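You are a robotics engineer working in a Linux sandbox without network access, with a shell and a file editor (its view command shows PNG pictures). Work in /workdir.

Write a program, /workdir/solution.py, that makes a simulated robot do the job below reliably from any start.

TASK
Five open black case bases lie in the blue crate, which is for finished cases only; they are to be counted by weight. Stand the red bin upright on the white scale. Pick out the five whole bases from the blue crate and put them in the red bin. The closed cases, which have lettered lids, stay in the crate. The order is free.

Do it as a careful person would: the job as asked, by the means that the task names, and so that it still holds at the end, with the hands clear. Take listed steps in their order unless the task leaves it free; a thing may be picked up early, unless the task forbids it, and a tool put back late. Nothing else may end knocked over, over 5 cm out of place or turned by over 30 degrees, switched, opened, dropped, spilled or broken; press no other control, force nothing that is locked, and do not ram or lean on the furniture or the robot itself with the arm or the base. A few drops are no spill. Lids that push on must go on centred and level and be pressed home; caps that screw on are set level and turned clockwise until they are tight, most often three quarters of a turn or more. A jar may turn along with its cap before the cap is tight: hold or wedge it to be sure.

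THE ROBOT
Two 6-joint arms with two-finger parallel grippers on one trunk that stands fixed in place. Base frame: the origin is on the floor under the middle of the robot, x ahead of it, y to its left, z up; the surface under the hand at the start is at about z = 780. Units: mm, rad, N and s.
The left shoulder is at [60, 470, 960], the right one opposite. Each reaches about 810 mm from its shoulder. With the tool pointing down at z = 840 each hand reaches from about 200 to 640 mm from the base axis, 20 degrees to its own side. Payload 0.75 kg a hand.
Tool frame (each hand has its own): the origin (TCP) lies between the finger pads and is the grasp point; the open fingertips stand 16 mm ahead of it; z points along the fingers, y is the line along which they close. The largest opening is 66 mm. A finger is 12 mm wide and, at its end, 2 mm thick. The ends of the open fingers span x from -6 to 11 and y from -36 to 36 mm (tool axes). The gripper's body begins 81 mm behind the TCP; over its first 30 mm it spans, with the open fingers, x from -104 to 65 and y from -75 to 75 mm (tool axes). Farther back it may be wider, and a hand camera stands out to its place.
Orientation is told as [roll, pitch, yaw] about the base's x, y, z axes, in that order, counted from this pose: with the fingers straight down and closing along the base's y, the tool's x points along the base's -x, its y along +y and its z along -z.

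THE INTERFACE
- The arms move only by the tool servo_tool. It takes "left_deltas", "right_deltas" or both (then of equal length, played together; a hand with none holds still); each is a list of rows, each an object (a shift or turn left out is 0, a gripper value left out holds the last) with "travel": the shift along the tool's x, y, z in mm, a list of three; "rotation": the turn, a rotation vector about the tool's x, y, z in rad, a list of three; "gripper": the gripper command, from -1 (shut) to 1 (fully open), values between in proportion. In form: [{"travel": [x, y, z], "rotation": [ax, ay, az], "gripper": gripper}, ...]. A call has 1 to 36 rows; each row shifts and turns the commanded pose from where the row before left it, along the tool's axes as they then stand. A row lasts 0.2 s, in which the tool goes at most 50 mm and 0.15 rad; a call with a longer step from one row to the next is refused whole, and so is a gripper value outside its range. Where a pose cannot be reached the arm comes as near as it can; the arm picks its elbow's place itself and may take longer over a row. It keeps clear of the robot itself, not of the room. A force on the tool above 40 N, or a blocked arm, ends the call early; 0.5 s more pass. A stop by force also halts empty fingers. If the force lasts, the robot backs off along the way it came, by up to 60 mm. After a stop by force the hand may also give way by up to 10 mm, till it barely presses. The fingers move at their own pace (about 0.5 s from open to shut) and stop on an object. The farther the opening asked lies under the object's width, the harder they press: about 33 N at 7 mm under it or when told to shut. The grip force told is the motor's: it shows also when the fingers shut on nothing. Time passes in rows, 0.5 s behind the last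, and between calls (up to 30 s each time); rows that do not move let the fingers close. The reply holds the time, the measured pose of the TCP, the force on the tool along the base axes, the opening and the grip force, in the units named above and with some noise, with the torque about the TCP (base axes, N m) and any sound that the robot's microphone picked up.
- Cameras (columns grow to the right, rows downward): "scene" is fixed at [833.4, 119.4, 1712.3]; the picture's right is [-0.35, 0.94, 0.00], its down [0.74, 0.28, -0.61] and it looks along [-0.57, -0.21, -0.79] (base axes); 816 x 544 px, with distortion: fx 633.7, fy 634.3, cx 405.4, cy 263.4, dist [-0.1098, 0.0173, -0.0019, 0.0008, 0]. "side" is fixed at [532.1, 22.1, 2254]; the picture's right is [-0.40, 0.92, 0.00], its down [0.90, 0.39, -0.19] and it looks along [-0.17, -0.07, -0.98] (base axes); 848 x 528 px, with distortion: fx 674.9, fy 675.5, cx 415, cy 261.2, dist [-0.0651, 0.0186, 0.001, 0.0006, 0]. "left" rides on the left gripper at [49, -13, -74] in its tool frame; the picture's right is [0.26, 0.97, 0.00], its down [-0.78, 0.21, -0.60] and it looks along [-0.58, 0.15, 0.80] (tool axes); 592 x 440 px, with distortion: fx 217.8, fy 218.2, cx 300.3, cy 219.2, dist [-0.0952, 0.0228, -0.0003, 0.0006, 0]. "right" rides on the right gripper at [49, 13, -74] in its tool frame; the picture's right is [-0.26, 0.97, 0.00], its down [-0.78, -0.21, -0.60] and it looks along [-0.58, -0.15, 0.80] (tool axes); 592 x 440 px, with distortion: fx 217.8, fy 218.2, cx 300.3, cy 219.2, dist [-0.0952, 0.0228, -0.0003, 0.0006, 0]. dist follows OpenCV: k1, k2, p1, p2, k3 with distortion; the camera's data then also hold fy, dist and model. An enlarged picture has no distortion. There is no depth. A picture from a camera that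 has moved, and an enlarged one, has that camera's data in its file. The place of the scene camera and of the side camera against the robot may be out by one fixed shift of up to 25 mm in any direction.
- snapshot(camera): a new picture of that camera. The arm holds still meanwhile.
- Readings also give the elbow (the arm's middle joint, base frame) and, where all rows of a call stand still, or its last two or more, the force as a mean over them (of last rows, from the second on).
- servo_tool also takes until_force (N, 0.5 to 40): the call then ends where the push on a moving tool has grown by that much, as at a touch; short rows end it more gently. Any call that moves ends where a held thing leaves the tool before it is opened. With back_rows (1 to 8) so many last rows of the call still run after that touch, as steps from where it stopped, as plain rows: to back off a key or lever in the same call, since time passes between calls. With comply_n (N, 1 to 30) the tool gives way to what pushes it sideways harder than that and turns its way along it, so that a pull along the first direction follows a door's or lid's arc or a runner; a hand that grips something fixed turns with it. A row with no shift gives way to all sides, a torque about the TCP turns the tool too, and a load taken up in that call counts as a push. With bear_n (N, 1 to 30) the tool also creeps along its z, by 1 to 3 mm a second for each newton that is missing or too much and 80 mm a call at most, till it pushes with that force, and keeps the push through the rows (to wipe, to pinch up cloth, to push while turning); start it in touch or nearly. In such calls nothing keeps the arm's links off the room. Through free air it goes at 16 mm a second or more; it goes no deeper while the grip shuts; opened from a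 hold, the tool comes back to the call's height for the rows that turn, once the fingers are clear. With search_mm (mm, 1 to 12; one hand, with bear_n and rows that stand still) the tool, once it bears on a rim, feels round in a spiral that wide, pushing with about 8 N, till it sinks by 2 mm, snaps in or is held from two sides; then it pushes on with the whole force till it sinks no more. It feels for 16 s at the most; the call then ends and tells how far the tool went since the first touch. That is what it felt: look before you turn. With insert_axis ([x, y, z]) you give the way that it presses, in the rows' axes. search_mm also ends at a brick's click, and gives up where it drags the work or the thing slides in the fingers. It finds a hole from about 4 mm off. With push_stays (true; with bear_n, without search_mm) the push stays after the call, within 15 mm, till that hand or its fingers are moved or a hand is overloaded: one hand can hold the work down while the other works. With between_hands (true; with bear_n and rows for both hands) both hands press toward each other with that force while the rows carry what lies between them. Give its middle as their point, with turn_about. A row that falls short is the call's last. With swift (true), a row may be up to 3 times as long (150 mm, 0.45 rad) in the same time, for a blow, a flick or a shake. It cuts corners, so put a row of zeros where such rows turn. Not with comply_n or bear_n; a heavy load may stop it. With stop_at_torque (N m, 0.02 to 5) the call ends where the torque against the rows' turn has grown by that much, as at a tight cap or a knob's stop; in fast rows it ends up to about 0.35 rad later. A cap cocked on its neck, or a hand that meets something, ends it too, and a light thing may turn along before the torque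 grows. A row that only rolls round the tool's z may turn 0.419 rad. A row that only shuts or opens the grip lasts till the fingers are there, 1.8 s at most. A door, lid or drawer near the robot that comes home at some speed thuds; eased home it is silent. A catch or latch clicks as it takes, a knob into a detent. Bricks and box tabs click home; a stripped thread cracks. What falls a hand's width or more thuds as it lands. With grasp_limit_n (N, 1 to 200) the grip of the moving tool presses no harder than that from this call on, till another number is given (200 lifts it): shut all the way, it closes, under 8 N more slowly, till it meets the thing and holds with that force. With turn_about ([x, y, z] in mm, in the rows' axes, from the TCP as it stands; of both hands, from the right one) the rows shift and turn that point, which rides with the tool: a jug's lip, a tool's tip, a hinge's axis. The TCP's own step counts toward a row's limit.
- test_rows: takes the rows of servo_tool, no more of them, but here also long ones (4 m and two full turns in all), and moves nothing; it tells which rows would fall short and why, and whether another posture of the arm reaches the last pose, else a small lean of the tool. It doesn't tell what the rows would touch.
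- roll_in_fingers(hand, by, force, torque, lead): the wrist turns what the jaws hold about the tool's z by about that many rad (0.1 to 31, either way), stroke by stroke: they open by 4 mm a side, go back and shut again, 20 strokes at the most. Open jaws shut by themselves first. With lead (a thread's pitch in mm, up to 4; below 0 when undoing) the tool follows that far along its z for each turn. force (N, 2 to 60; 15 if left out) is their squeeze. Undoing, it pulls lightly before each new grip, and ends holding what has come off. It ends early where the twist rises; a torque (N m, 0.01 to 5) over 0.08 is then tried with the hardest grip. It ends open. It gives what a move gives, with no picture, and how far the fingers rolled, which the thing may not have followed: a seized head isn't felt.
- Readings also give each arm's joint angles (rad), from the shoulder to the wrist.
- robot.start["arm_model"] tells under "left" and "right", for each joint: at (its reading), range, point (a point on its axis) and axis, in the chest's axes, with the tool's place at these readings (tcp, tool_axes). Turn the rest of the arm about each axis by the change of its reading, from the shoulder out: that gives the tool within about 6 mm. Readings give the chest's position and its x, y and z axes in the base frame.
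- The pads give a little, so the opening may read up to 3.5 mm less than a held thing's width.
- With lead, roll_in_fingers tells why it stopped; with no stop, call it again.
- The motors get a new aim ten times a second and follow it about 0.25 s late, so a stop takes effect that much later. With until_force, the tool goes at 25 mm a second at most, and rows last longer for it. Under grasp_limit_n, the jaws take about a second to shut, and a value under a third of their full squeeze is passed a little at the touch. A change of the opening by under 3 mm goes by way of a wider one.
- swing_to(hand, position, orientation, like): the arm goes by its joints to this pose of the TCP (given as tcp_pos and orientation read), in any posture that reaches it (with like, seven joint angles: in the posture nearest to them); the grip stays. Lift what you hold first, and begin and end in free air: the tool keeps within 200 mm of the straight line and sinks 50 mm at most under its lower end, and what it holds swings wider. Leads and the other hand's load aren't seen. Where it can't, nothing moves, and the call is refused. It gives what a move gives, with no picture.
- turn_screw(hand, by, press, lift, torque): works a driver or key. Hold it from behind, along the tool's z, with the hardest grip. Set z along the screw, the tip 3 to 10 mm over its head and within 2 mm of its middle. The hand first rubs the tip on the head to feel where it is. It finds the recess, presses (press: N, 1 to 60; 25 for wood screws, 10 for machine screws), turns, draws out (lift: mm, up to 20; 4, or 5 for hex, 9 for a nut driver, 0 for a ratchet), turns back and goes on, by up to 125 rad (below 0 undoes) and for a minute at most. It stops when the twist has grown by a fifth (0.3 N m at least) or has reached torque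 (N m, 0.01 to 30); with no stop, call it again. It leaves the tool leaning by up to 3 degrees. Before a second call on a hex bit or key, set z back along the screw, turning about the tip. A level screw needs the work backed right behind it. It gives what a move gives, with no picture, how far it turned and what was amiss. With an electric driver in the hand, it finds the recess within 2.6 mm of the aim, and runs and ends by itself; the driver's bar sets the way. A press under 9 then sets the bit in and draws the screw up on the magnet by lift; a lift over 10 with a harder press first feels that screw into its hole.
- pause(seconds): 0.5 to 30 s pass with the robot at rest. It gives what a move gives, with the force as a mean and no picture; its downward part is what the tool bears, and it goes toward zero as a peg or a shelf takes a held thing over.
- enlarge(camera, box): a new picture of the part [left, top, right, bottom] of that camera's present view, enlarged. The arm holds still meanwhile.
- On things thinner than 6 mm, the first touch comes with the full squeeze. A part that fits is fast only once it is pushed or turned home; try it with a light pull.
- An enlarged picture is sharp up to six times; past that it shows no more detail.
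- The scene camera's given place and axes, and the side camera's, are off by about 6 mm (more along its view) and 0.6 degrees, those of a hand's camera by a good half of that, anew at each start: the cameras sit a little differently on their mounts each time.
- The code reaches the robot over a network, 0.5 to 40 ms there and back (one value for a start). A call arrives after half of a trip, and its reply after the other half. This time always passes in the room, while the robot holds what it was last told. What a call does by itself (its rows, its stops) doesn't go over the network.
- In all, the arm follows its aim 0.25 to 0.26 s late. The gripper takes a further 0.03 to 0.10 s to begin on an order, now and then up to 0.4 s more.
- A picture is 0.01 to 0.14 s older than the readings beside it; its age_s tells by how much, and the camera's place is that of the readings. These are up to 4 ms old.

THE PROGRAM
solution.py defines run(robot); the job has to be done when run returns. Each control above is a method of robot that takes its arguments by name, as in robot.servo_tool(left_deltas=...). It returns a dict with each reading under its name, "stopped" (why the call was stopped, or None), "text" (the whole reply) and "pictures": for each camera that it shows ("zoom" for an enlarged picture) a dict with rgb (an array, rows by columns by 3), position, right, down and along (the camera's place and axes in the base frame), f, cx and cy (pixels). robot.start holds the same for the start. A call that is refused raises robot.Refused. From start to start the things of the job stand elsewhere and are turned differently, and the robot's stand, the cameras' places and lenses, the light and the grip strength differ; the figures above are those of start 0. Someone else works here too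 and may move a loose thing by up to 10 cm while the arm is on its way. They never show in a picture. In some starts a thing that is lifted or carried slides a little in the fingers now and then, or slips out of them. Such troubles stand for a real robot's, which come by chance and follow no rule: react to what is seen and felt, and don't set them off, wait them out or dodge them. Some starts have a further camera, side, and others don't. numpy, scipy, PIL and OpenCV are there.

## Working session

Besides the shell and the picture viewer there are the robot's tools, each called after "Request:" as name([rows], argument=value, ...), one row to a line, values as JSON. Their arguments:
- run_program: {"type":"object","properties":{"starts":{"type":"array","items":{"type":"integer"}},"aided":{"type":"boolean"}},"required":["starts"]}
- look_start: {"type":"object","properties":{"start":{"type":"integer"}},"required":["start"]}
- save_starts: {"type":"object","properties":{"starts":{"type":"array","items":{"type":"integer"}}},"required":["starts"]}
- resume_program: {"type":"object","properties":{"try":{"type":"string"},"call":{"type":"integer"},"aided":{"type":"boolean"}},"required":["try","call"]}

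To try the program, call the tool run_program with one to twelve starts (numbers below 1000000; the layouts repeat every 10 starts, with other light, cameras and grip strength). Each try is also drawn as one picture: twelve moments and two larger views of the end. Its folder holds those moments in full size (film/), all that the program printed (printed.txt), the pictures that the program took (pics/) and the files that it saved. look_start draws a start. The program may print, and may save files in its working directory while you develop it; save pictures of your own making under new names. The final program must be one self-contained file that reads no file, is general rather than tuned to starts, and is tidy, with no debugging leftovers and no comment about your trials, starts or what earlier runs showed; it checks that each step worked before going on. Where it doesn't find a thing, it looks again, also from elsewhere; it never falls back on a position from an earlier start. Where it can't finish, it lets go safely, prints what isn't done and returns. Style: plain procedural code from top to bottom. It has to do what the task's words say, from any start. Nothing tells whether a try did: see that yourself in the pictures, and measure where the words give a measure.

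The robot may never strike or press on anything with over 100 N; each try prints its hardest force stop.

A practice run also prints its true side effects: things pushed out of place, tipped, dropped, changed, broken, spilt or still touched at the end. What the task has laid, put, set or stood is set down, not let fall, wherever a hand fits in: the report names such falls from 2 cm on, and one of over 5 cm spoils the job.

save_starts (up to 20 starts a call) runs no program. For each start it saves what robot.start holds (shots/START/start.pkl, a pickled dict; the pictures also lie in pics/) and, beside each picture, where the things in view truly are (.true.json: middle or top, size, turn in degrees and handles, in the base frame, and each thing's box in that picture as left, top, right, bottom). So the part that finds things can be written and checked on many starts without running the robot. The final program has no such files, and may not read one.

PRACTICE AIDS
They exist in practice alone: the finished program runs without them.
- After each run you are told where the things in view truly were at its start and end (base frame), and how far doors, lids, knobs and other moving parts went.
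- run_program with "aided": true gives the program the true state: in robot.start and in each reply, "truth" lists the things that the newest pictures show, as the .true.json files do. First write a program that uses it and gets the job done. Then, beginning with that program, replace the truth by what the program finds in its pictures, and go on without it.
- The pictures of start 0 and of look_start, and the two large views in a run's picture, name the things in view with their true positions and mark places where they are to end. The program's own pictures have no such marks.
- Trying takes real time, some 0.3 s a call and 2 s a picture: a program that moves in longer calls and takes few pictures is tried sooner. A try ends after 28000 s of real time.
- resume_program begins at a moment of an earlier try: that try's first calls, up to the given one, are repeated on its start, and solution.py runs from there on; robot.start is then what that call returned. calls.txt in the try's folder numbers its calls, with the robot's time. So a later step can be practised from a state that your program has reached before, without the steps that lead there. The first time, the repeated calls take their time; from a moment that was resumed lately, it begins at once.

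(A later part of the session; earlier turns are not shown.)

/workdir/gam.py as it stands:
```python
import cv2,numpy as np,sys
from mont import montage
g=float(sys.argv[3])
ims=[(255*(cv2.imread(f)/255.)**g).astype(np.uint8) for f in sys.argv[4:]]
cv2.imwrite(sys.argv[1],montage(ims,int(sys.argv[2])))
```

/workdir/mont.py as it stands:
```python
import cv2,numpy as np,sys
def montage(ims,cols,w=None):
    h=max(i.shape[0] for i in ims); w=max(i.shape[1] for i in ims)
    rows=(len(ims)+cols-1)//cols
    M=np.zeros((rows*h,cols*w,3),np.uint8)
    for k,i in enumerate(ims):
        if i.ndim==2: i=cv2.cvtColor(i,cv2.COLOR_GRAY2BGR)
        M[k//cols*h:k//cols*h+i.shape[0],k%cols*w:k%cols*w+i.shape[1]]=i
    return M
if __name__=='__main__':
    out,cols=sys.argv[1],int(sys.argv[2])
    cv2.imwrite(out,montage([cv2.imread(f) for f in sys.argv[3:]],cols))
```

Request:
run_program(starts=[0,2,4,7,13,19], aided=true)

```text
start 0: the program ran to its end; ended at 56 s after 65 calls; force stops 0; side effects: none; picture: runs/009_start0/film.png
truly, at the start (base frame, mm): parts bin middle [359.0, -397.0, 842.0], turned -23.0 degrees; scale pan top [320.0, -92.0, 798.0], turned 0.0 degrees; case base middle [425.0, 90.0, 803.0], turned 0.0 degrees; case base middle [290.0, 209.0, 803.0], turned 0.0 degrees; case base middle [295.0, 90.0, 803.0], turned 0.0 degrees; case base middle [426.0, 211.0, 828.0], turned 3.0 degrees; case base middle [292.0, 308.0, 804.0], turned 3.0 degrees; finished case crate middle [360.0, 200.0, 865.0], turned -90.0 degrees; scale middle [320.0, -110.0, 789.0], turned 0.0 degrees; scale tare button middle [375.0, -196.0, 799.0], slid to -0.0 (shut 0.0, open 2.0); ribbed case lid middle [416.0, 221.0, 806.0], turned 2.0 degrees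; card case middle [416.0, 221.0, 803.0], turned 2.0 degrees; ribbed case lid middle [416.0, 314.0, 831.0], turned 1.0 degrees; card case middle [416.0, 314.0, 829.0], turned 1.0 degrees; ribbed case lid middle [417.0, 315.0, 806.0], turned -1.0 degrees; card case middle [416.0, 315.0, 804.0], turned -1.0 degrees
truly, at the end (base frame, mm): parts bin middle [359.0, -397.0, 842.0], turned -23.0 degrees; scale pan top [320.0, -92.0, 798.0], turned 0.0 degrees; case base middle [425.0, 90.0, 803.0], turned 0.0 degrees; case base middle [290.0, 209.0, 803.0], turned 0.0 degrees; case base middle [295.0, 90.0, 803.0], turned 0.0 degrees; case base middle [426.0, 211.0, 828.0], turned 3.0 degrees; case base middle [292.0, 308.0, 804.0], turned 3.0 degrees; finished case crate middle [360.0, 200.0, 865.0], turned -90.0 degrees; ribbed case lid middle [416.0, 314.0, 831.0], turned 1.0 degrees; ribbed case lid middle [416.0, 221.0, 806.0], turned 2.0 degrees; card case middle [416.0, 314.0, 829.0], turned 1.0 degrees; ribbed case lid middle [417.0, 315.0, 806.0], turned -1.0 degrees; card case middle [416.0, 315.0, 804.0], turned -1.0 degrees; teal bottle cap middle [670.0, 300.0, 996.0], turned -90.0 degrees; scale tare button middle [375.0, -196.0, 799.0], slid to -0.0 (shut 0.0, open 2.0); green water bottle middle [670.0, 300.0, 891.0], turned -90.0 degrees
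truly, parts that move: scale tare button slides from 0 (shut) to 2 (open) mm: -0 at the start, -0 to -0 on the way, -0 at the end

start 2: the program ran to its end; ended at 56 s after 65 calls; force stops 0; side effects: none; picture: runs/009_start2/film.png
truly, at the start (base frame, mm): parts bin middle [352.0, -304.0, 842.0], turned -79.0 degrees; scale pan top [370.0, -42.0, 798.0], turned 0.0 degrees; case base middle [475.0, 140.0, 803.0], turned 0.0 degrees; case base middle [340.0, 259.0, 803.0], turned 0.0 degrees; case base middle [345.0, 140.0, 803.0], turned 0.0 degrees; case base middle [476.0, 261.0, 828.0], turned 3.0 degrees; case base middle [342.0, 358.0, 804.0], turned 3.0 degrees; finished case crate middle [410.0, 250.0, 865.0], turned -90.0 degrees; scale middle [370.0, -60.0, 789.0], turned 0.0 degrees; scale tare button middle [425.0, -146.0, 799.0], slid to -0.0 (shut 0.0, open 2.0); ribbed case lid middle [466.0, 271.0, 806.0], turned 2.0 degrees; card case middle [466.0, 271.0, 803.0], turned 2.0 degrees; ribbed case lid middle [466.0, 364.0, 831.0], turned 1.0 degrees; card case middle [466.0, 364.0, 829.0], turned 1.0 degrees; ribbed case lid middle [467.0, 365.0, 806.0], turned -1.0 degrees; card case middle [466.0, 365.0, 804.0], turned -1.0 degrees
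truly, at the end (base frame, mm): parts bin middle [352.0, -304.0, 842.0], turned -79.0 degrees; scale pan top [370.0, -42.0, 798.0], turned 0.0 degrees; case base middle [475.0, 140.0, 803.0], turned 0.0 degrees; case base middle [340.0, 259.0, 803.0], turned 0.0 degrees; case base middle [345.0, 140.0, 803.0], turned 0.0 degrees; case base middle [476.0, 261.0, 828.0], turned 3.0 degrees; case base middle [342.0, 358.0, 804.0], turned 3.0 degrees; finished case crate middle [410.0, 250.0, 865.0], turned -90.0 degrees; ribbed case lid middle [466.0, 271.0, 806.0], turned 2.0 degrees; ribbed case lid middle [466.0, 364.0, 831.0], turned 1.0 degrees; card case middle [466.0, 364.0, 829.0], turned 1.0 degrees; card case middle [466.0, 271.0, 803.0], turned 2.0 degrees; ribbed case lid middle [467.0, 365.0, 806.0], turned -1.0 degrees; card case middle [466.0, 365.0, 804.0], turned -1.0 degrees; teal bottle cap middle [720.0, 350.0, 996.0], turned -90.0 degrees; green water bottle middle [720.0, 350.0, 891.0], turned -90.0 degrees
truly, parts that move: scale tare button slides from 0 (shut) to 2 (open) mm: -0 at the start, -0 to -0 on the way, -0 at the end

start 4: the program ran to its end; ended at 54 s after 65 calls; force stops 0; side effects: none; picture: runs/009_start4/film.png
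truly, at the start (base frame, mm): parts bin middle [361.0, -402.0, 842.0], turned 12.0 degrees; scale pan top [370.0, -92.0, 798.0], turned 0.0 degrees; case base middle [475.0, 90.0, 803.0], turned 0.0 degrees; case base middle [340.0, 209.0, 803.0], turned 0.0 degrees; case base middle [345.0, 90.0, 803.0], turned 0.0 degrees; case base middle [476.0, 211.0, 828.0], turned 3.0 degrees; case base middle [342.0, 308.0, 804.0], turned 3.0 degrees; finished case crate middle [410.0, 200.0, 865.0], turned -90.0 degrees; scale middle [370.0, -110.0, 789.0], turned 0.0 degrees; scale tare button middle [425.0, -196.0, 799.0], slid to -0.0 (shut 0.0, open 2.0); ribbed case lid middle [466.0, 221.0, 806.0], turned 2.0 degrees; ribbed case lid middle [466.0, 314.0, 831.0], turned 1.0 degrees; card case middle [466.0, 221.0, 803.0], turned 2.0 degrees; card case middle [466.0, 314.0, 829.0], turned 1.0 degrees; ribbed case lid middle [467.0, 315.0, 806.0], turned -1.0 degrees; card case middle [466.0, 315.0, 804.0], turned -1.0 degrees
truly, at the end (base frame, mm): parts bin middle [361.0, -402.0, 842.0], turned 12.0 degrees; scale pan top [370.0, -92.0, 798.0], turned 0.0 degrees; case base middle [475.0, 90.0, 803.0], turned 0.0 degrees; case base middle [340.0, 209.0, 803.0], turned 0.0 degrees; case base middle [345.0, 90.0, 803.0], turned 0.0 degrees; case base middle [476.0, 211.0, 828.0], turned 3.0 degrees; case base middle [342.0, 308.0, 804.0], turned 3.0 degrees; finished case crate middle [410.0, 200.0, 865.0], turned -90.0 degrees; ribbed case lid middle [466.0, 314.0, 831.0], turned 1.0 degrees; ribbed case lid middle [466.0, 221.0, 806.0], turned 2.0 degrees; card case middle [466.0, 314.0, 829.0], turned 1.0 degrees; card case middle [466.0, 221.0, 803.0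], turned 2.0 degrees; ribbed case lid middle [467.0, 315.0, 806.0], turned -1.0 degrees; card case middle [466.0, 315.0, 804.0], turned -1.0 degrees; teal bottle cap middle [720.0, 300.0, 996.0], turned -90.0 degrees; scale tare button middle [425.0, -196.0, 799.0], slid to -0.0 (shut 0.0, open 2.0)
truly, parts that move: scale tare button slides from 0 (shut) to 2 (open) mm: -0 at the start, -0 to -0 on the way, -0 at the end

start 7: the program ran to its end; ended at 55 s after 65 calls; force stops 0; side effects: none; picture: runs/009_start7/film.png
truly, at the start (base frame, mm): parts bin middle [352.0, -382.0, 842.0], turned 133.0 degrees; scale pan top [370.0, -92.0, 798.0], turned 0.0 degrees; case base middle [475.0, 90.0, 803.0], turned 0.0 degrees; case base middle [340.0, 209.0, 803.0], turned 0.0 degrees; case base middle [345.0, 90.0, 803.0], turned 0.0 degrees; case base middle [476.0, 211.0, 828.0], turned 3.0 degrees; case base middle [342.0, 308.0, 804.0], turned 3.0 degrees; finished case crate middle [410.0, 200.0, 865.0], turned -90.0 degrees; scale middle [370.0, -110.0, 789.0], turned 0.0 degrees; ribbed case lid middle [466.0, 221.0, 806.0], turned 2.0 degrees; scale tare button middle [425.0, -196.0, 799.0], slid to -0.0 (shut 0.0, open 2.0); ribbed case lid middle [466.0, 314.0, 831.0], turned 1.0 degrees; card case middle [466.0, 314.0, 829.0], turned 1.0 degrees; ribbed case lid middle [467.0, 315.0, 806.0], turned -1.0 degrees; card case middle [467.0, 315.0, 804.0], turned -1.0 degrees
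truly, at the end (base frame, mm): parts bin middle [352.0, -382.0, 842.0], turned 133.0 degrees; scale pan top [370.0, -92.0, 798.0], turned 0.0 degrees; case base middle [475.0, 90.0, 803.0], turned 0.0 degrees; case base middle [340.0, 209.0, 803.0], turned 0.0 degrees; case base middle [345.0, 90.0, 803.0], turned 0.0 degrees; case base middle [476.0, 211.0, 828.0], turned 3.0 degrees; case base middle [342.0, 308.0, 804.0], turned 3.0 degrees; finished case crate middle [410.0, 200.0, 865.0], turned -90.0 degrees; ribbed case lid middle [466.0, 221.0, 806.0], turned 2.0 degrees; ribbed case lid middle [466.0, 314.0, 831.0], turned 1.0 degrees; card case middle [466.0, 314.0, 829.0], turned 1.0 degrees; ribbed case lid middle [467.0, 315.0, 806.0], turned -1.0 degrees; card case middle [467.0, 315.0, 804.0], turned -1.0 degrees; teal bottle cap middle [720.0, 300.0, 996.0], turned -90.0 degrees; green water bottle middle [720.0, 300.0, 891.0], turned -90.0 degrees; scale tare button middle [425.0, -196.0, 799.0], slid to -0.0 (shut 0.0, open 2.0)
truly, parts that move: scale tare button slides from 0 (shut) to 2 (open) mm: -0 at the start, -0 to -0 on the way, -0 at the end

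start 13: the program ran to its end; ended at 54 s after 65 calls; force stops 0; side effects: none; picture: runs/009_start13/film.png
truly, at the start (base frame, mm): parts bin middle [372.0, -381.0, 842.0], turned -1.0 degrees; scale pan top [420.0, -92.0, 798.0], turned 0.0 degrees; case base middle [525.0, 90.0, 803.0], turned 0.0 degrees; case base middle [390.0, 209.0, 803.0], turned 0.0 degrees; case base middle [395.0, 90.0, 803.0], turned 0.0 degrees; case base middle [526.0, 211.0, 828.0], turned 3.0 degrees; case base middle [392.0, 308.0, 804.0], turned 3.0 degrees; scale middle [420.0, -110.0, 789.0], turned 0.0 degrees; finished case crate middle [460.0, 200.0, 865.0], turned -90.0 degrees; scale tare button middle [475.0, -196.0, 799.0], slid to -0.0 (shut 0.0, open 2.0); ribbed case lid middle [516.0, 221.0, 806.0], turned 2.0 degrees; card case middle [516.0, 221.0, 803.0], turned 2.0 degrees; ribbed case lid middle [516.0, 314.0, 831.0], turned 1.0 degrees; card case middle [516.0, 314.0, 829.0], turned 1.0 degrees
truly, at the end (base frame, mm): parts bin middle [372.0, -381.0, 842.0], turned -1.0 degrees; scale pan top [420.0, -92.0, 798.0], turned 0.0 degrees; case base middle [525.0, 90.0, 803.0], turned 0.0 degrees; case base middle [390.0, 209.0, 803.0], turned 0.0 degrees; case base middle [395.0, 90.0, 803.0], turned 0.0 degrees; case base middle [526.0, 211.0, 828.0], turned 3.0 degrees; case base middle [392.0, 308.0, 804.0], turned 3.0 degrees; finished case crate middle [460.0, 200.0, 865.0], turned -90.0 degrees; ribbed case lid middle [516.0, 221.0, 806.0], turned 2.0 degrees; ribbed case lid middle [516.0, 314.0, 831.0], turned 1.0 degrees; card case middle [516.0, 314.0, 829.0], turned 1.0 degrees; card case middle [516.0, 221.0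, 803.0], turned 2.0 degrees; ribbed case lid middle [517.0, 315.0, 806.0], turned -1.0 degrees; card case middle [517.0, 315.0, 804.0], turned -1.0 degrees; green water bottle middle [770.0, 300.0, 891.0], turned -90.0 degrees; scale middle [420.0, -110.0, 789.0], turned 0.0 degrees
truly, parts that move: scale tare button slides from 0 (shut) to 2 (open) mm: -0 at the start, -0 to -0 on the way, -0 at the end

start 19: the program ran to its end; ended at 53 s after 65 calls; force stops 0; side effects: none; picture: runs/009_start19/film.png
truly, at the start (base frame, mm): parts bin middle [322.0, -327.0, 842.0], turned 13.0 degrees; scale pan top [370.0, -42.0, 798.0], turned 0.0 degrees; case base middle [475.0, 140.0, 803.0], turned 0.0 degrees; case base middle [340.0, 259.0, 803.0], turned 0.0 degrees; case base middle [345.0, 140.0, 803.0], turned 0.0 degrees; case base middle [476.0, 261.0, 828.0], turned 3.0 degrees; case base middle [342.0, 358.0, 804.0], turned 3.0 degrees; finished case crate middle [410.0, 250.0, 865.0], turned -90.0 degrees; ribbed case lid middle [466.0, 271.0, 806.0], turned 2.0 degrees; ribbed case lid middle [466.0, 364.0, 831.0], turned 1.0 degrees; scale middle [370.0, -60.0, 789.0], turned 0.0 degrees; card case middle [466.0, 271.0, 803.0], turned 2.0 degrees; card case middle [466.0, 364.0, 829.0], turned 1.0 degrees; ribbed case lid middle [467.0, 365.0, 806.0], turned -1.0 degrees; scale tare button middle [425.0, -146.0, 799.0], slid to -0.0 (shut 0.0, open 2.0); card case middle [466.0, 365.0, 804.0], turned -1.0 degrees
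truly, at the end (base frame, mm): parts bin middle [322.0, -327.0, 842.0], turned 13.0 degrees; scale pan top [370.0, -42.0, 798.0], turned 0.0 degrees; case base middle [475.0, 140.0, 803.0], turned 0.0 degrees; case base middle [340.0, 259.0, 803.0], turned 0.0 degrees; case base middle [345.0, 140.0, 803.0], turned 0.0 degrees; case base middle [476.0, 261.0, 828.0], turned 3.0 degrees; case base middle [342.0, 358.0, 804.0], turned 3.0 degrees; finished case crate middle [410.0, 250.0, 865.0], turned -90.0 degrees; ribbed case lid middle [466.0, 364.0, 831.0], turned 1.0 degrees; ribbed case lid middle [466.0, 271.0, 806.0], turned 2.0 degrees; card case middle [466.0, 364.0, 829.0], turned 1.0 degrees; ribbed case lid middle [467.0, 365.0, 806.0], turned -1.0 degrees; card case middle [466.0, 365.0, 804.0], turned -1.0 degrees; teal bottle cap middle [720.0, 350.0, 996.0], turned -90.0 degrees; green water bottle middle [720.0, 350.0, 891.0], turned -90.0 degrees; scale middle [370.0, -60.0, 789.0], turned 0.0 degrees
truly, parts that move: scale tare button slides from 0 (shut) to 2 (open) mm: -0 at the start, -0 to -0 on the way, -0 at the end
```

```bash
cd /workdir; R=runs/009_start; python3 gam.py v/a.png 3 0.6 ${R}0/FR{0,1,2}.png ${R}0/FRz{0,1,2}.png ${R}0/FLz{0,1,2}.png ${R}0/SR{0,1,2}.png
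```

```text
(no output)
```

View /workdir/v/a.png

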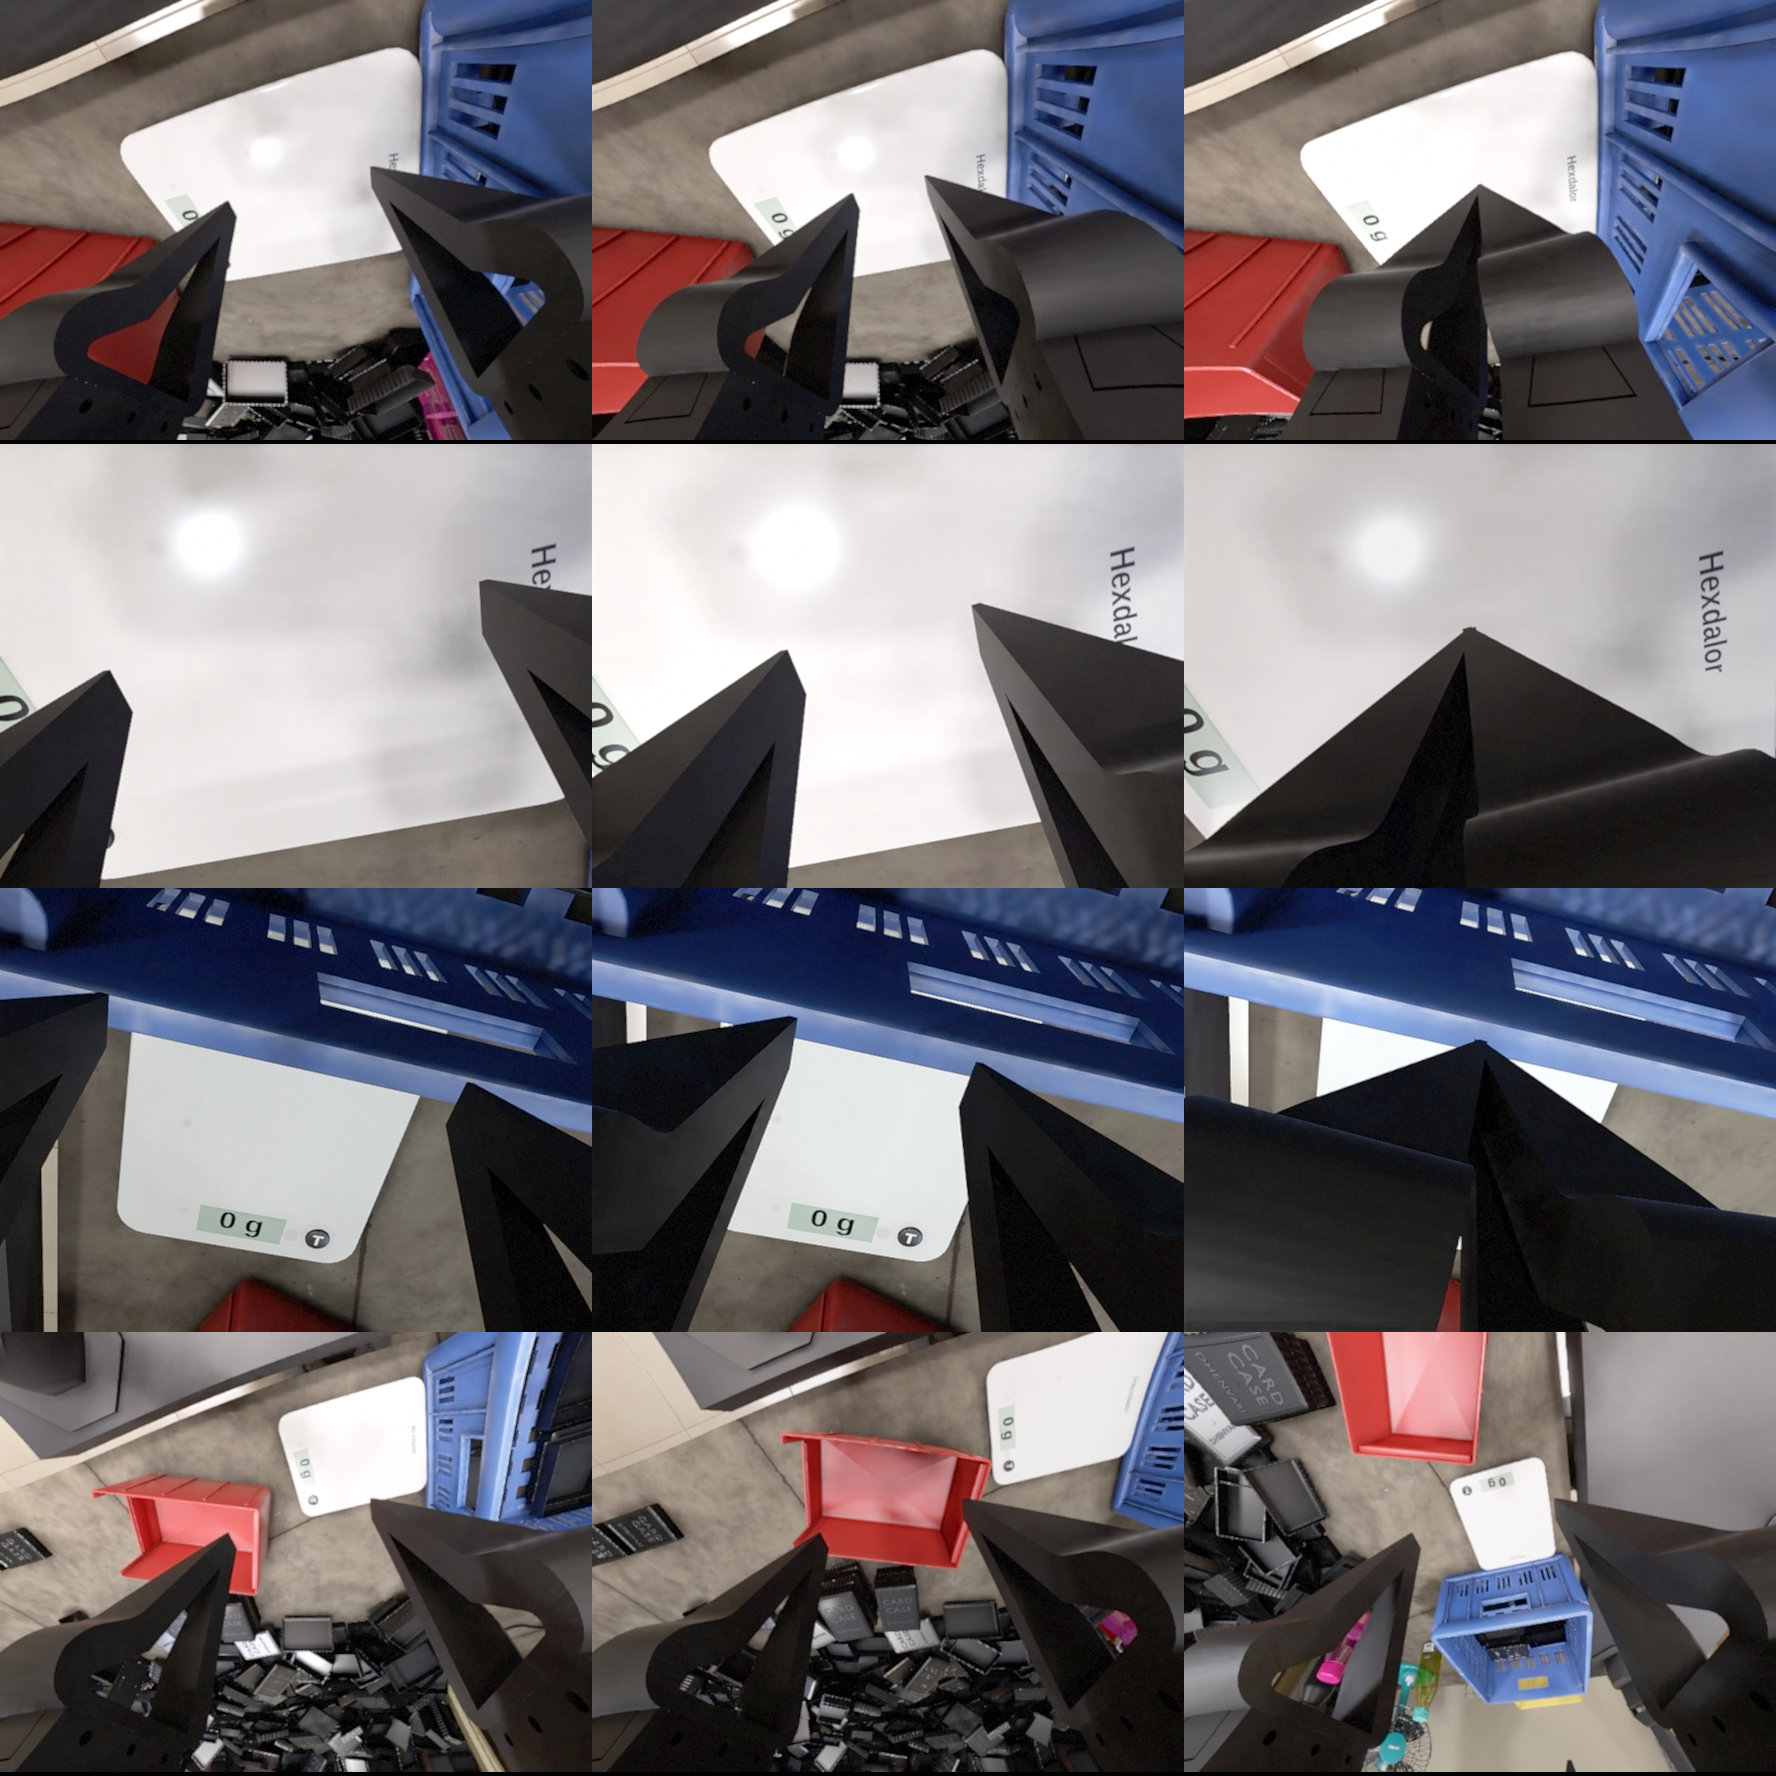

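```bash
cd /workdir && ls && cat xlib.py && ls runs/009_start0 | head -80
```

```text
e1.pkl
e1.py
e2.py
e3.py
e4.py
e5.pkl
e5.py
e6.py
e7.py
fitbin.py
gam.py
mont.py
ov.py
pics
runs
shots
solution.py
start0
summ.py
v
xlib.py
import numpy as np, cv2, pickle
from scipy.spatial.transform import Rotation as Rot
np.set_printoptions(precision=2,suppress=True,linewidth=170)
R0=np.diag([-1.,1,-1])
S={}
def ori(rpy): return Rot.from_euler('xyz',rpy).as_matrix()@R0
def pose(h): return np.array(S['r'][h+'_tcp_pos']), ori(S['r'][h+'_orientation'])
def rpy(R): return Rot.from_matrix(R@R0).as_euler('xyz')
def rows_to(p0,Ra,p1,Rb,step=30,astep=0.12,grip=None):
    rv=Rot.from_matrix(Ra.T@Rb).as_rotvec()
    n=int(max(1,np.ceil(np.linalg.norm(p1-p0)/step),np.ceil(np.linalg.norm(rv)/astep)))
    rows=[]
    for i in range(n):
        Ri=Ra@Rot.from_rotvec(rv*i/n).as_matrix()
        r={'travel':(Ri.T@(p1-p0)/n).tolist(),'rotation':(rv/n).tolist()}
        if grip is not None: r['gripper']=grip
        rows.append(r)
    return rows
def servo(h,rows,**kw):
    for i in range(0,len(rows),36):
        S['r']=S['robot'].servo_tool(**{h+'_deltas':rows[i:i+36]},**kw)
        if S['r']['stopped']: print('STOP',S['r']['stopped']); break
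    return S['r']
def go(h,p,R,step=30,grip=None,it=1,**kw):
    p=np.array(p,float)
    for k in range(it):
        p0,Ra=pose(h)
        servo(h,rows_to(p0,Ra,p,R,step,grip=grip),**kw)
        p0,Ra=pose(h)
        if S.get("v"): print(h,"go",p,'err',p0-p,np.degrees(Rot.from_matrix(Ra@R.T).as_rotvec()),'F',S['r'][h+'_contact_force'],'w',S['r'][h+'_grip_width'],'q',S['r'][h+'_joint angles'])
def save(n,r,cam):
    p=r['pictures'][cam]; cv2.imwrite(n+'.png',p['rgb'][...,::-1]); d=dict(S['r']); d.pop('arm_model',0); d['pictures']={}; d['pic']=p; d['truth']=r.get('truth'); pickle.dump(d,open(n+'.pkl','wb')); return p
def snap(n,cam): return save(n,S['robot'].snapshot(camera=cam),cam)
def zoom(n,cam,box): return save(n,S['robot'].enlarge(camera=cam,box=[int(b) for b in box]),'zoom')
def proj(c,P):
    P=np.asarray(P,float)-c['position']
    x=P@c['right']/(P@c['along']); y=P@c['down']/(P@c['along'])
    if 'dist' in c:
        k1,k2,p1,p2,k3=c['dist']; r2=x*x+y*y; g=1+k1*r2+k2*r2*r2+k3*r2**3
        x,y=x*g+2*p1*x*y+p2*(r2+2*x*x),y*g+p1*(r2+2*y*y)+2*p2*x*y
    return np.stack([c['cx']+c['f']*x,c['cy']+c.get('fy',c['f'])*y],-1)
def zoom_at(n,cam,c,P,half):
    u=proj(c,P); H,W=c['rgb'].shape[:2]
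    return zoom(n,cam,[max(0,u[0]-half),max(0,u[1]-half*H/W),min(W,u[0]+half),min(H,u[1]+half*H/W)])
def init(robot):
    S['robot']=robot; S['r']=robot.start
FL0.pkl
FL0.png
FL1.pkl
FL1.png
FL2.pkl
FL2.png
FLz0.pkl
FLz0.png
FLz1.pkl
FLz1.png
FLz2.pkl
FLz2.png
FR0.pkl
FR0.png
FR1.pkl
FR1.png
FR2.pkl
FR2.png
FRz0.pkl
FRz0.png
FRz1.pkl
FRz1.png
FRz2.pkl
FRz2.png
SL0.pkl
SL0.png
SL0z0.pkl
SL0z0.png
SL0z1.pkl
SL0z1.png
SL0z2.pkl
SL0z2.png
SL0z3.pkl
SL0z3.png
SL1.pkl
SL1.png
SL1z0.pkl
SL1z0.png
SL1z1.pkl
SL1z1.png
SL1z2.pkl
SL1z2.png
SL1z3.pkl
SL1z3.png
SL2.pkl
SL2.png
SL2z0.pkl
SL2z0.png
SL2z1.pkl
SL2z1.png
SL2z2.pkl
SL2z2.png
SL2z3.pkl
SL2z3.png
SL3.pkl
SL3.png
SL3z0.pkl
SL3z0.png
SL3z1.pkl
SL3z1.png
SL3z2.pkl
SL3z2.png
SL3z3.pkl
SL3z3.png
SR0.pkl
SR0.png
SR1.pkl
SR1.png
SR2.pkl
SR2.png
calls.txt
film
film.png
pics
printed.txt
solution.py
```

```bash
cd /workdir && cat e1.py && cat e6.py && cat summ.py && cat mont.py gam.py
```

```text
from xlib import *
from scipy.ndimage import map_coordinates, gaussian_filter
from scipy.optimize import least_squares
from scipy.spatial import ConvexHull
def rrect(a,b,r,n=5):
    P=[]
    for k,(sx,sy) in enumerate(((1,1),(-1,1),(-1,-1),(1,-1))):
        for t in np.linspace(0,np.pi/2,n)+k*np.pi/2: P.append([sx*(a-r)+r*np.cos(t),sy*(b-r)+r*np.sin(t)])
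    return np.array(P)
def ring(a,b,r,z): P=rrect(a,b,r); return np.c_[P,np.full(len(P),z)]
def crate_model(f=5,r=15): return np.concatenate([ring(150-f*(1-np.cos(t)),200-f*(1-np.cos(t)),r,950-f+f*np.sin(t)) for t in np.radians([0,22,45,68,90])]+[ring(150,200,r,780)])
def blue(rgb):
    f=cv2.GaussianBlur(rgb.astype(np.float32),(0,0),0.7); r,g,b=f[...,0],f[...,1],f[...,2]
    return np.clip((b-0.6*r-0.4*g)/45,0,1)
def moved(c,d):
    c=dict(c); Rr=Rot.from_rotvec(d[3:6]).as_matrix(); c['position']=c['position']+d[:3]
    for k in('right','down','along'): c[k]=Rr@c[k]
    return c
def outline(c,V,step=6):
    # silhouette edges of the convex body V
    H=ConvexHull(V); face=(H.equations[:,:3]@c['position']+H.equations[:,3])>0
    P=[];T=[]
    cen=V.mean(0)
    for i in np.nonzero(face)[0]:
        for k,j in enumerate(H.neighbors[i]):
            if not face[j]:
                a,b=V[np.delete(H.simplices[i],k)]
                if np.cross(b-a,a-c['position'])@(cen-a)<0: a,b=b,a
                L=np.linalg.norm(b-a); n=max(1,int(L/step))
                for t in (np.arange(n)+.5)/n: P.append(a+t*(b-a)); T.append((b-a)/L)
    return np.array(P),np.array(T)
def match(c,F,P,T,rad):
    d=P-c['position']; ok=d@c['along']>0.42*np.linalg.norm(d,axis=1); P,T=P[ok],T[ok]
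    u=proj(c,P); t=proj(c,P+T*.5)-u; t/=np.linalg.norm(t,axis=1)[:,None]; n=np.c_[t[:,1],-t[:,0]]
    s=np.arange(-rad-3,rad+3.01,0.5); X=u[:,None]+s[None,:,None]*n[:,None]
    v=map_coordinates(F,[X[...,1],X[...,0]],order=1,cval=np.nan)
    return P,u,n,s,v
def edges(c,F,V,rad,G):
    P,T=outline(c,V); P,u,n,s,v=match(c,F,P,T,rad)
    if ((proj(c,P+0.02*(V.mean(0)-P))-u)*n).sum(1).mean()<0: n=-n; v=v[:,::-1]
    g=np.nan_to_num(v[:,8:]-v[:,:-8]); ss=s[4:-4]
    k=np.argmax(g*(1-0.3*abs(ss)/rad),1); gm=g[np.arange(len(k)),k]
    w=np.clip(g-0.5*gm[:,None],0,None)*(abs(ss[None]-ss[k][:,None])<3); off=(w*ss).sum(1)/(w.sum(1)+1e-9)
    q=u+off[:,None]*n; qi=np.clip(np.round(q-3*n).astype(int),0,[F.shape[1]-1,F.shape[0]-1])
    ok=(gm>0.45)&(G[qi[:,1],qi[:,0]])
    return P[ok],q[ok],n[ok]
def fit(c,V,G):
    F=blue(c['rgb']); d=np.zeros(6)
    for rad in (30,20,10,5,3):
        P,q,n=edges(moved(c,d),F,V,rad,G)
        f=lambda x: np.r_[((proj(moved(c,x),P)-q)*n).sum(1),x[:3]/15,x[3:]/0.06]
        r=least_squares(f,d,loss='cauchy',f_scale=rad/4,x_scale=[1,1,1,.005,.005,.005]); d=r.x
    return d,P,q,n,r
def fingers(w):
    G=np.ones((440,592),np.uint8); s=w/66
    l=np.array([305-75*s,178-17*s]); r=np.array([310+62*s,180+20*s])
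    cv2.fillPoly(G,[np.int32([l+[8,-8],l+[-110-120*s,22],l+[-190-120*s,70],[0,350-150*s],[0,440],[310-120*s,440]]),np.int32([r+[-10,-10],r+[160+60*s,70],[592,380-100*s],[592,440],[300+70*s,440]])],0)
    return G>0
CR={3:(460,200),4:(410,200),5:(410,250)}
if __name__=='__main__':
  from mont import montage
  out={};ims=[]
  for s in CR:
    V=crate_model()+[*CR[s],0]
    for k in range(32):
        D=pickle.load(open(f'runs/005_start{s}/L{k:02d}.pkl','rb')); c=D['pic']; G=fingers(D['left_grip_width'])
        d,P,q,n,r=fit(c,V,G); sd=np.sqrt(np.diag(np.linalg.inv(r.jac.T@r.jac)))
        out[s,k]=(d,P,q,n)
        if s==4: print(k,np.array(D['left_joint angles'])[[0,1,3,4,5,6]],d[:3].round(1),np.degrees(d[3:]).round(1),len(P),np.median(abs(r.fun)).round(2),sd[:3].max().round(1))
        if k%8==s: 
            im=(255*(c['rgb'][...,::-1]/255.)**0.7).astype(np.uint8).copy(); im[~G]//=2
            for u in q: cv2.circle(im,tuple(int(round(x)) for x in u),1,(0,0,255),-1)
            for u in proj(moved(c,d),P): im[int(np.clip(round(u[1]),0,439)),int(np.clip(round(u[0]),0,591))]=(0,255,0)
            ims.append(im)
  pickle.dump(out,open('e1.pkl','wb')); cv2.imwrite('v/a.png',montage(ims[::2],3))
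exec(open('e2.py').read().split('for s in CR:')[0])
LL=pickle.load(open('e5.pkl','rb'))
def cam(x,l,mode):
    c,A,P,tcp,R,tau,q=l[:7]
    dq=x[:6]+(x[6:12]*tau if mode&1 else 0)+(x[18:24]*np.tanh(tau/.05) if mode&2 else 0)+(x[24:30]*(q[J]-[.7,.4,1,0,1.7,0]) if mode&4 else 0)
    w=dq@A; v=(dq[:,None]*np.cross(A,c['position']-P)).sum(0)
    return moved(c,np.r_[v+R@x[12:15]*1000,w+R@x[15:18]])
for s,L in LL.items():
    for mode in (0,1,2,3,4,7):
        def f(x):
            return np.concatenate([((proj(cam(x,l,mode),l[7][1])-l[7][2])*l[7][3]).sum(1) for l in L]+[x[:12]/0.01,x[12:15]/.001,x[15:18]/0.002,x[18:]/0.005])
        r=least_squares(f,np.zeros(30),loss='cauchy'); x=r.x
        print(s,len(L),mode,'med',np.median(abs(r.fun)).round(2),'90%',np.percentile(abs(r.fun),90).round(2),'off',np.degrees(x[:6]).round(1),'comp',np.degrees(x[7:12]).round(1),'mnt',(x[12:15]*1000).round(1),'bl',np.degrees(x[20:24]).round(1),'lin',np.degrees(x[24:]).round(1))
import json,glob,pickle,sys
for s in map(int,sys.argv[1:]):
    th={}
    L=[]
    for c in ['scene','side','left','right']:
        try: t=json.load(open(f'shots/{s}/pics/000_{c}.true.json'))
        except: continue
        for o in t['things']:
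            k=(o['name'],tuple(o.get('centre',o.get('top'))))
            if k not in th: th[k]=o
    st=pickle.load(open(f'shots/{s}/start.pkl','rb'))
    print('== start',s,list(st['pictures']),st['left_tcp_pos'],st['right_tcp_pos'],st['chest position'],st['arm_model']['left']['point'][1],st['arm_model']['right']['point'][1])
    for c,p in st['pictures'].items(): print('   ',c,p['position'],p['along'],p['f'],p['rgb'].shape)
    for k,o in sorted(th.items()):
        if o['name']=='card case': continue
        print('  ',o['name'],k[1],o.get('size'),o.get('yaw'),o.get('tilt'),o.get('handles',''))
import cv2,numpy as np,sys
def montage(ims,cols,w=None):
    h=max(i.shape[0] for i in ims); w=max(i.shape[1] for i in ims)
    rows=(len(ims)+cols-1)//cols
    M=np.zeros((rows*h,cols*w,3),np.uint8)
    for k,i in enumerate(ims):
        if i.ndim==2: i=cv2.cvtColor(i,cv2.COLOR_GRAY2BGR)
        M[k//cols*h:k//cols*h+i.shape[0],k%cols*w:k%cols*w+i.shape[1]]=i
    return M
if __name__=='__main__':
    out,cols=sys.argv[1],int(sys.argv[2])
    cv2.imwrite(out,montage([cv2.imread(f) for f in sys.argv[3:]],cols))
import cv2,numpy as np,sys
from mont import montage
g=float(sys.argv[3])
ims=[(255*(cv2.imread(f)/255.)**g).astype(np.uint8) for f in sys.argv[4:]]
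cv2.imwrite(sys.argv[1],montage(ims,int(sys.argv[2])))
```

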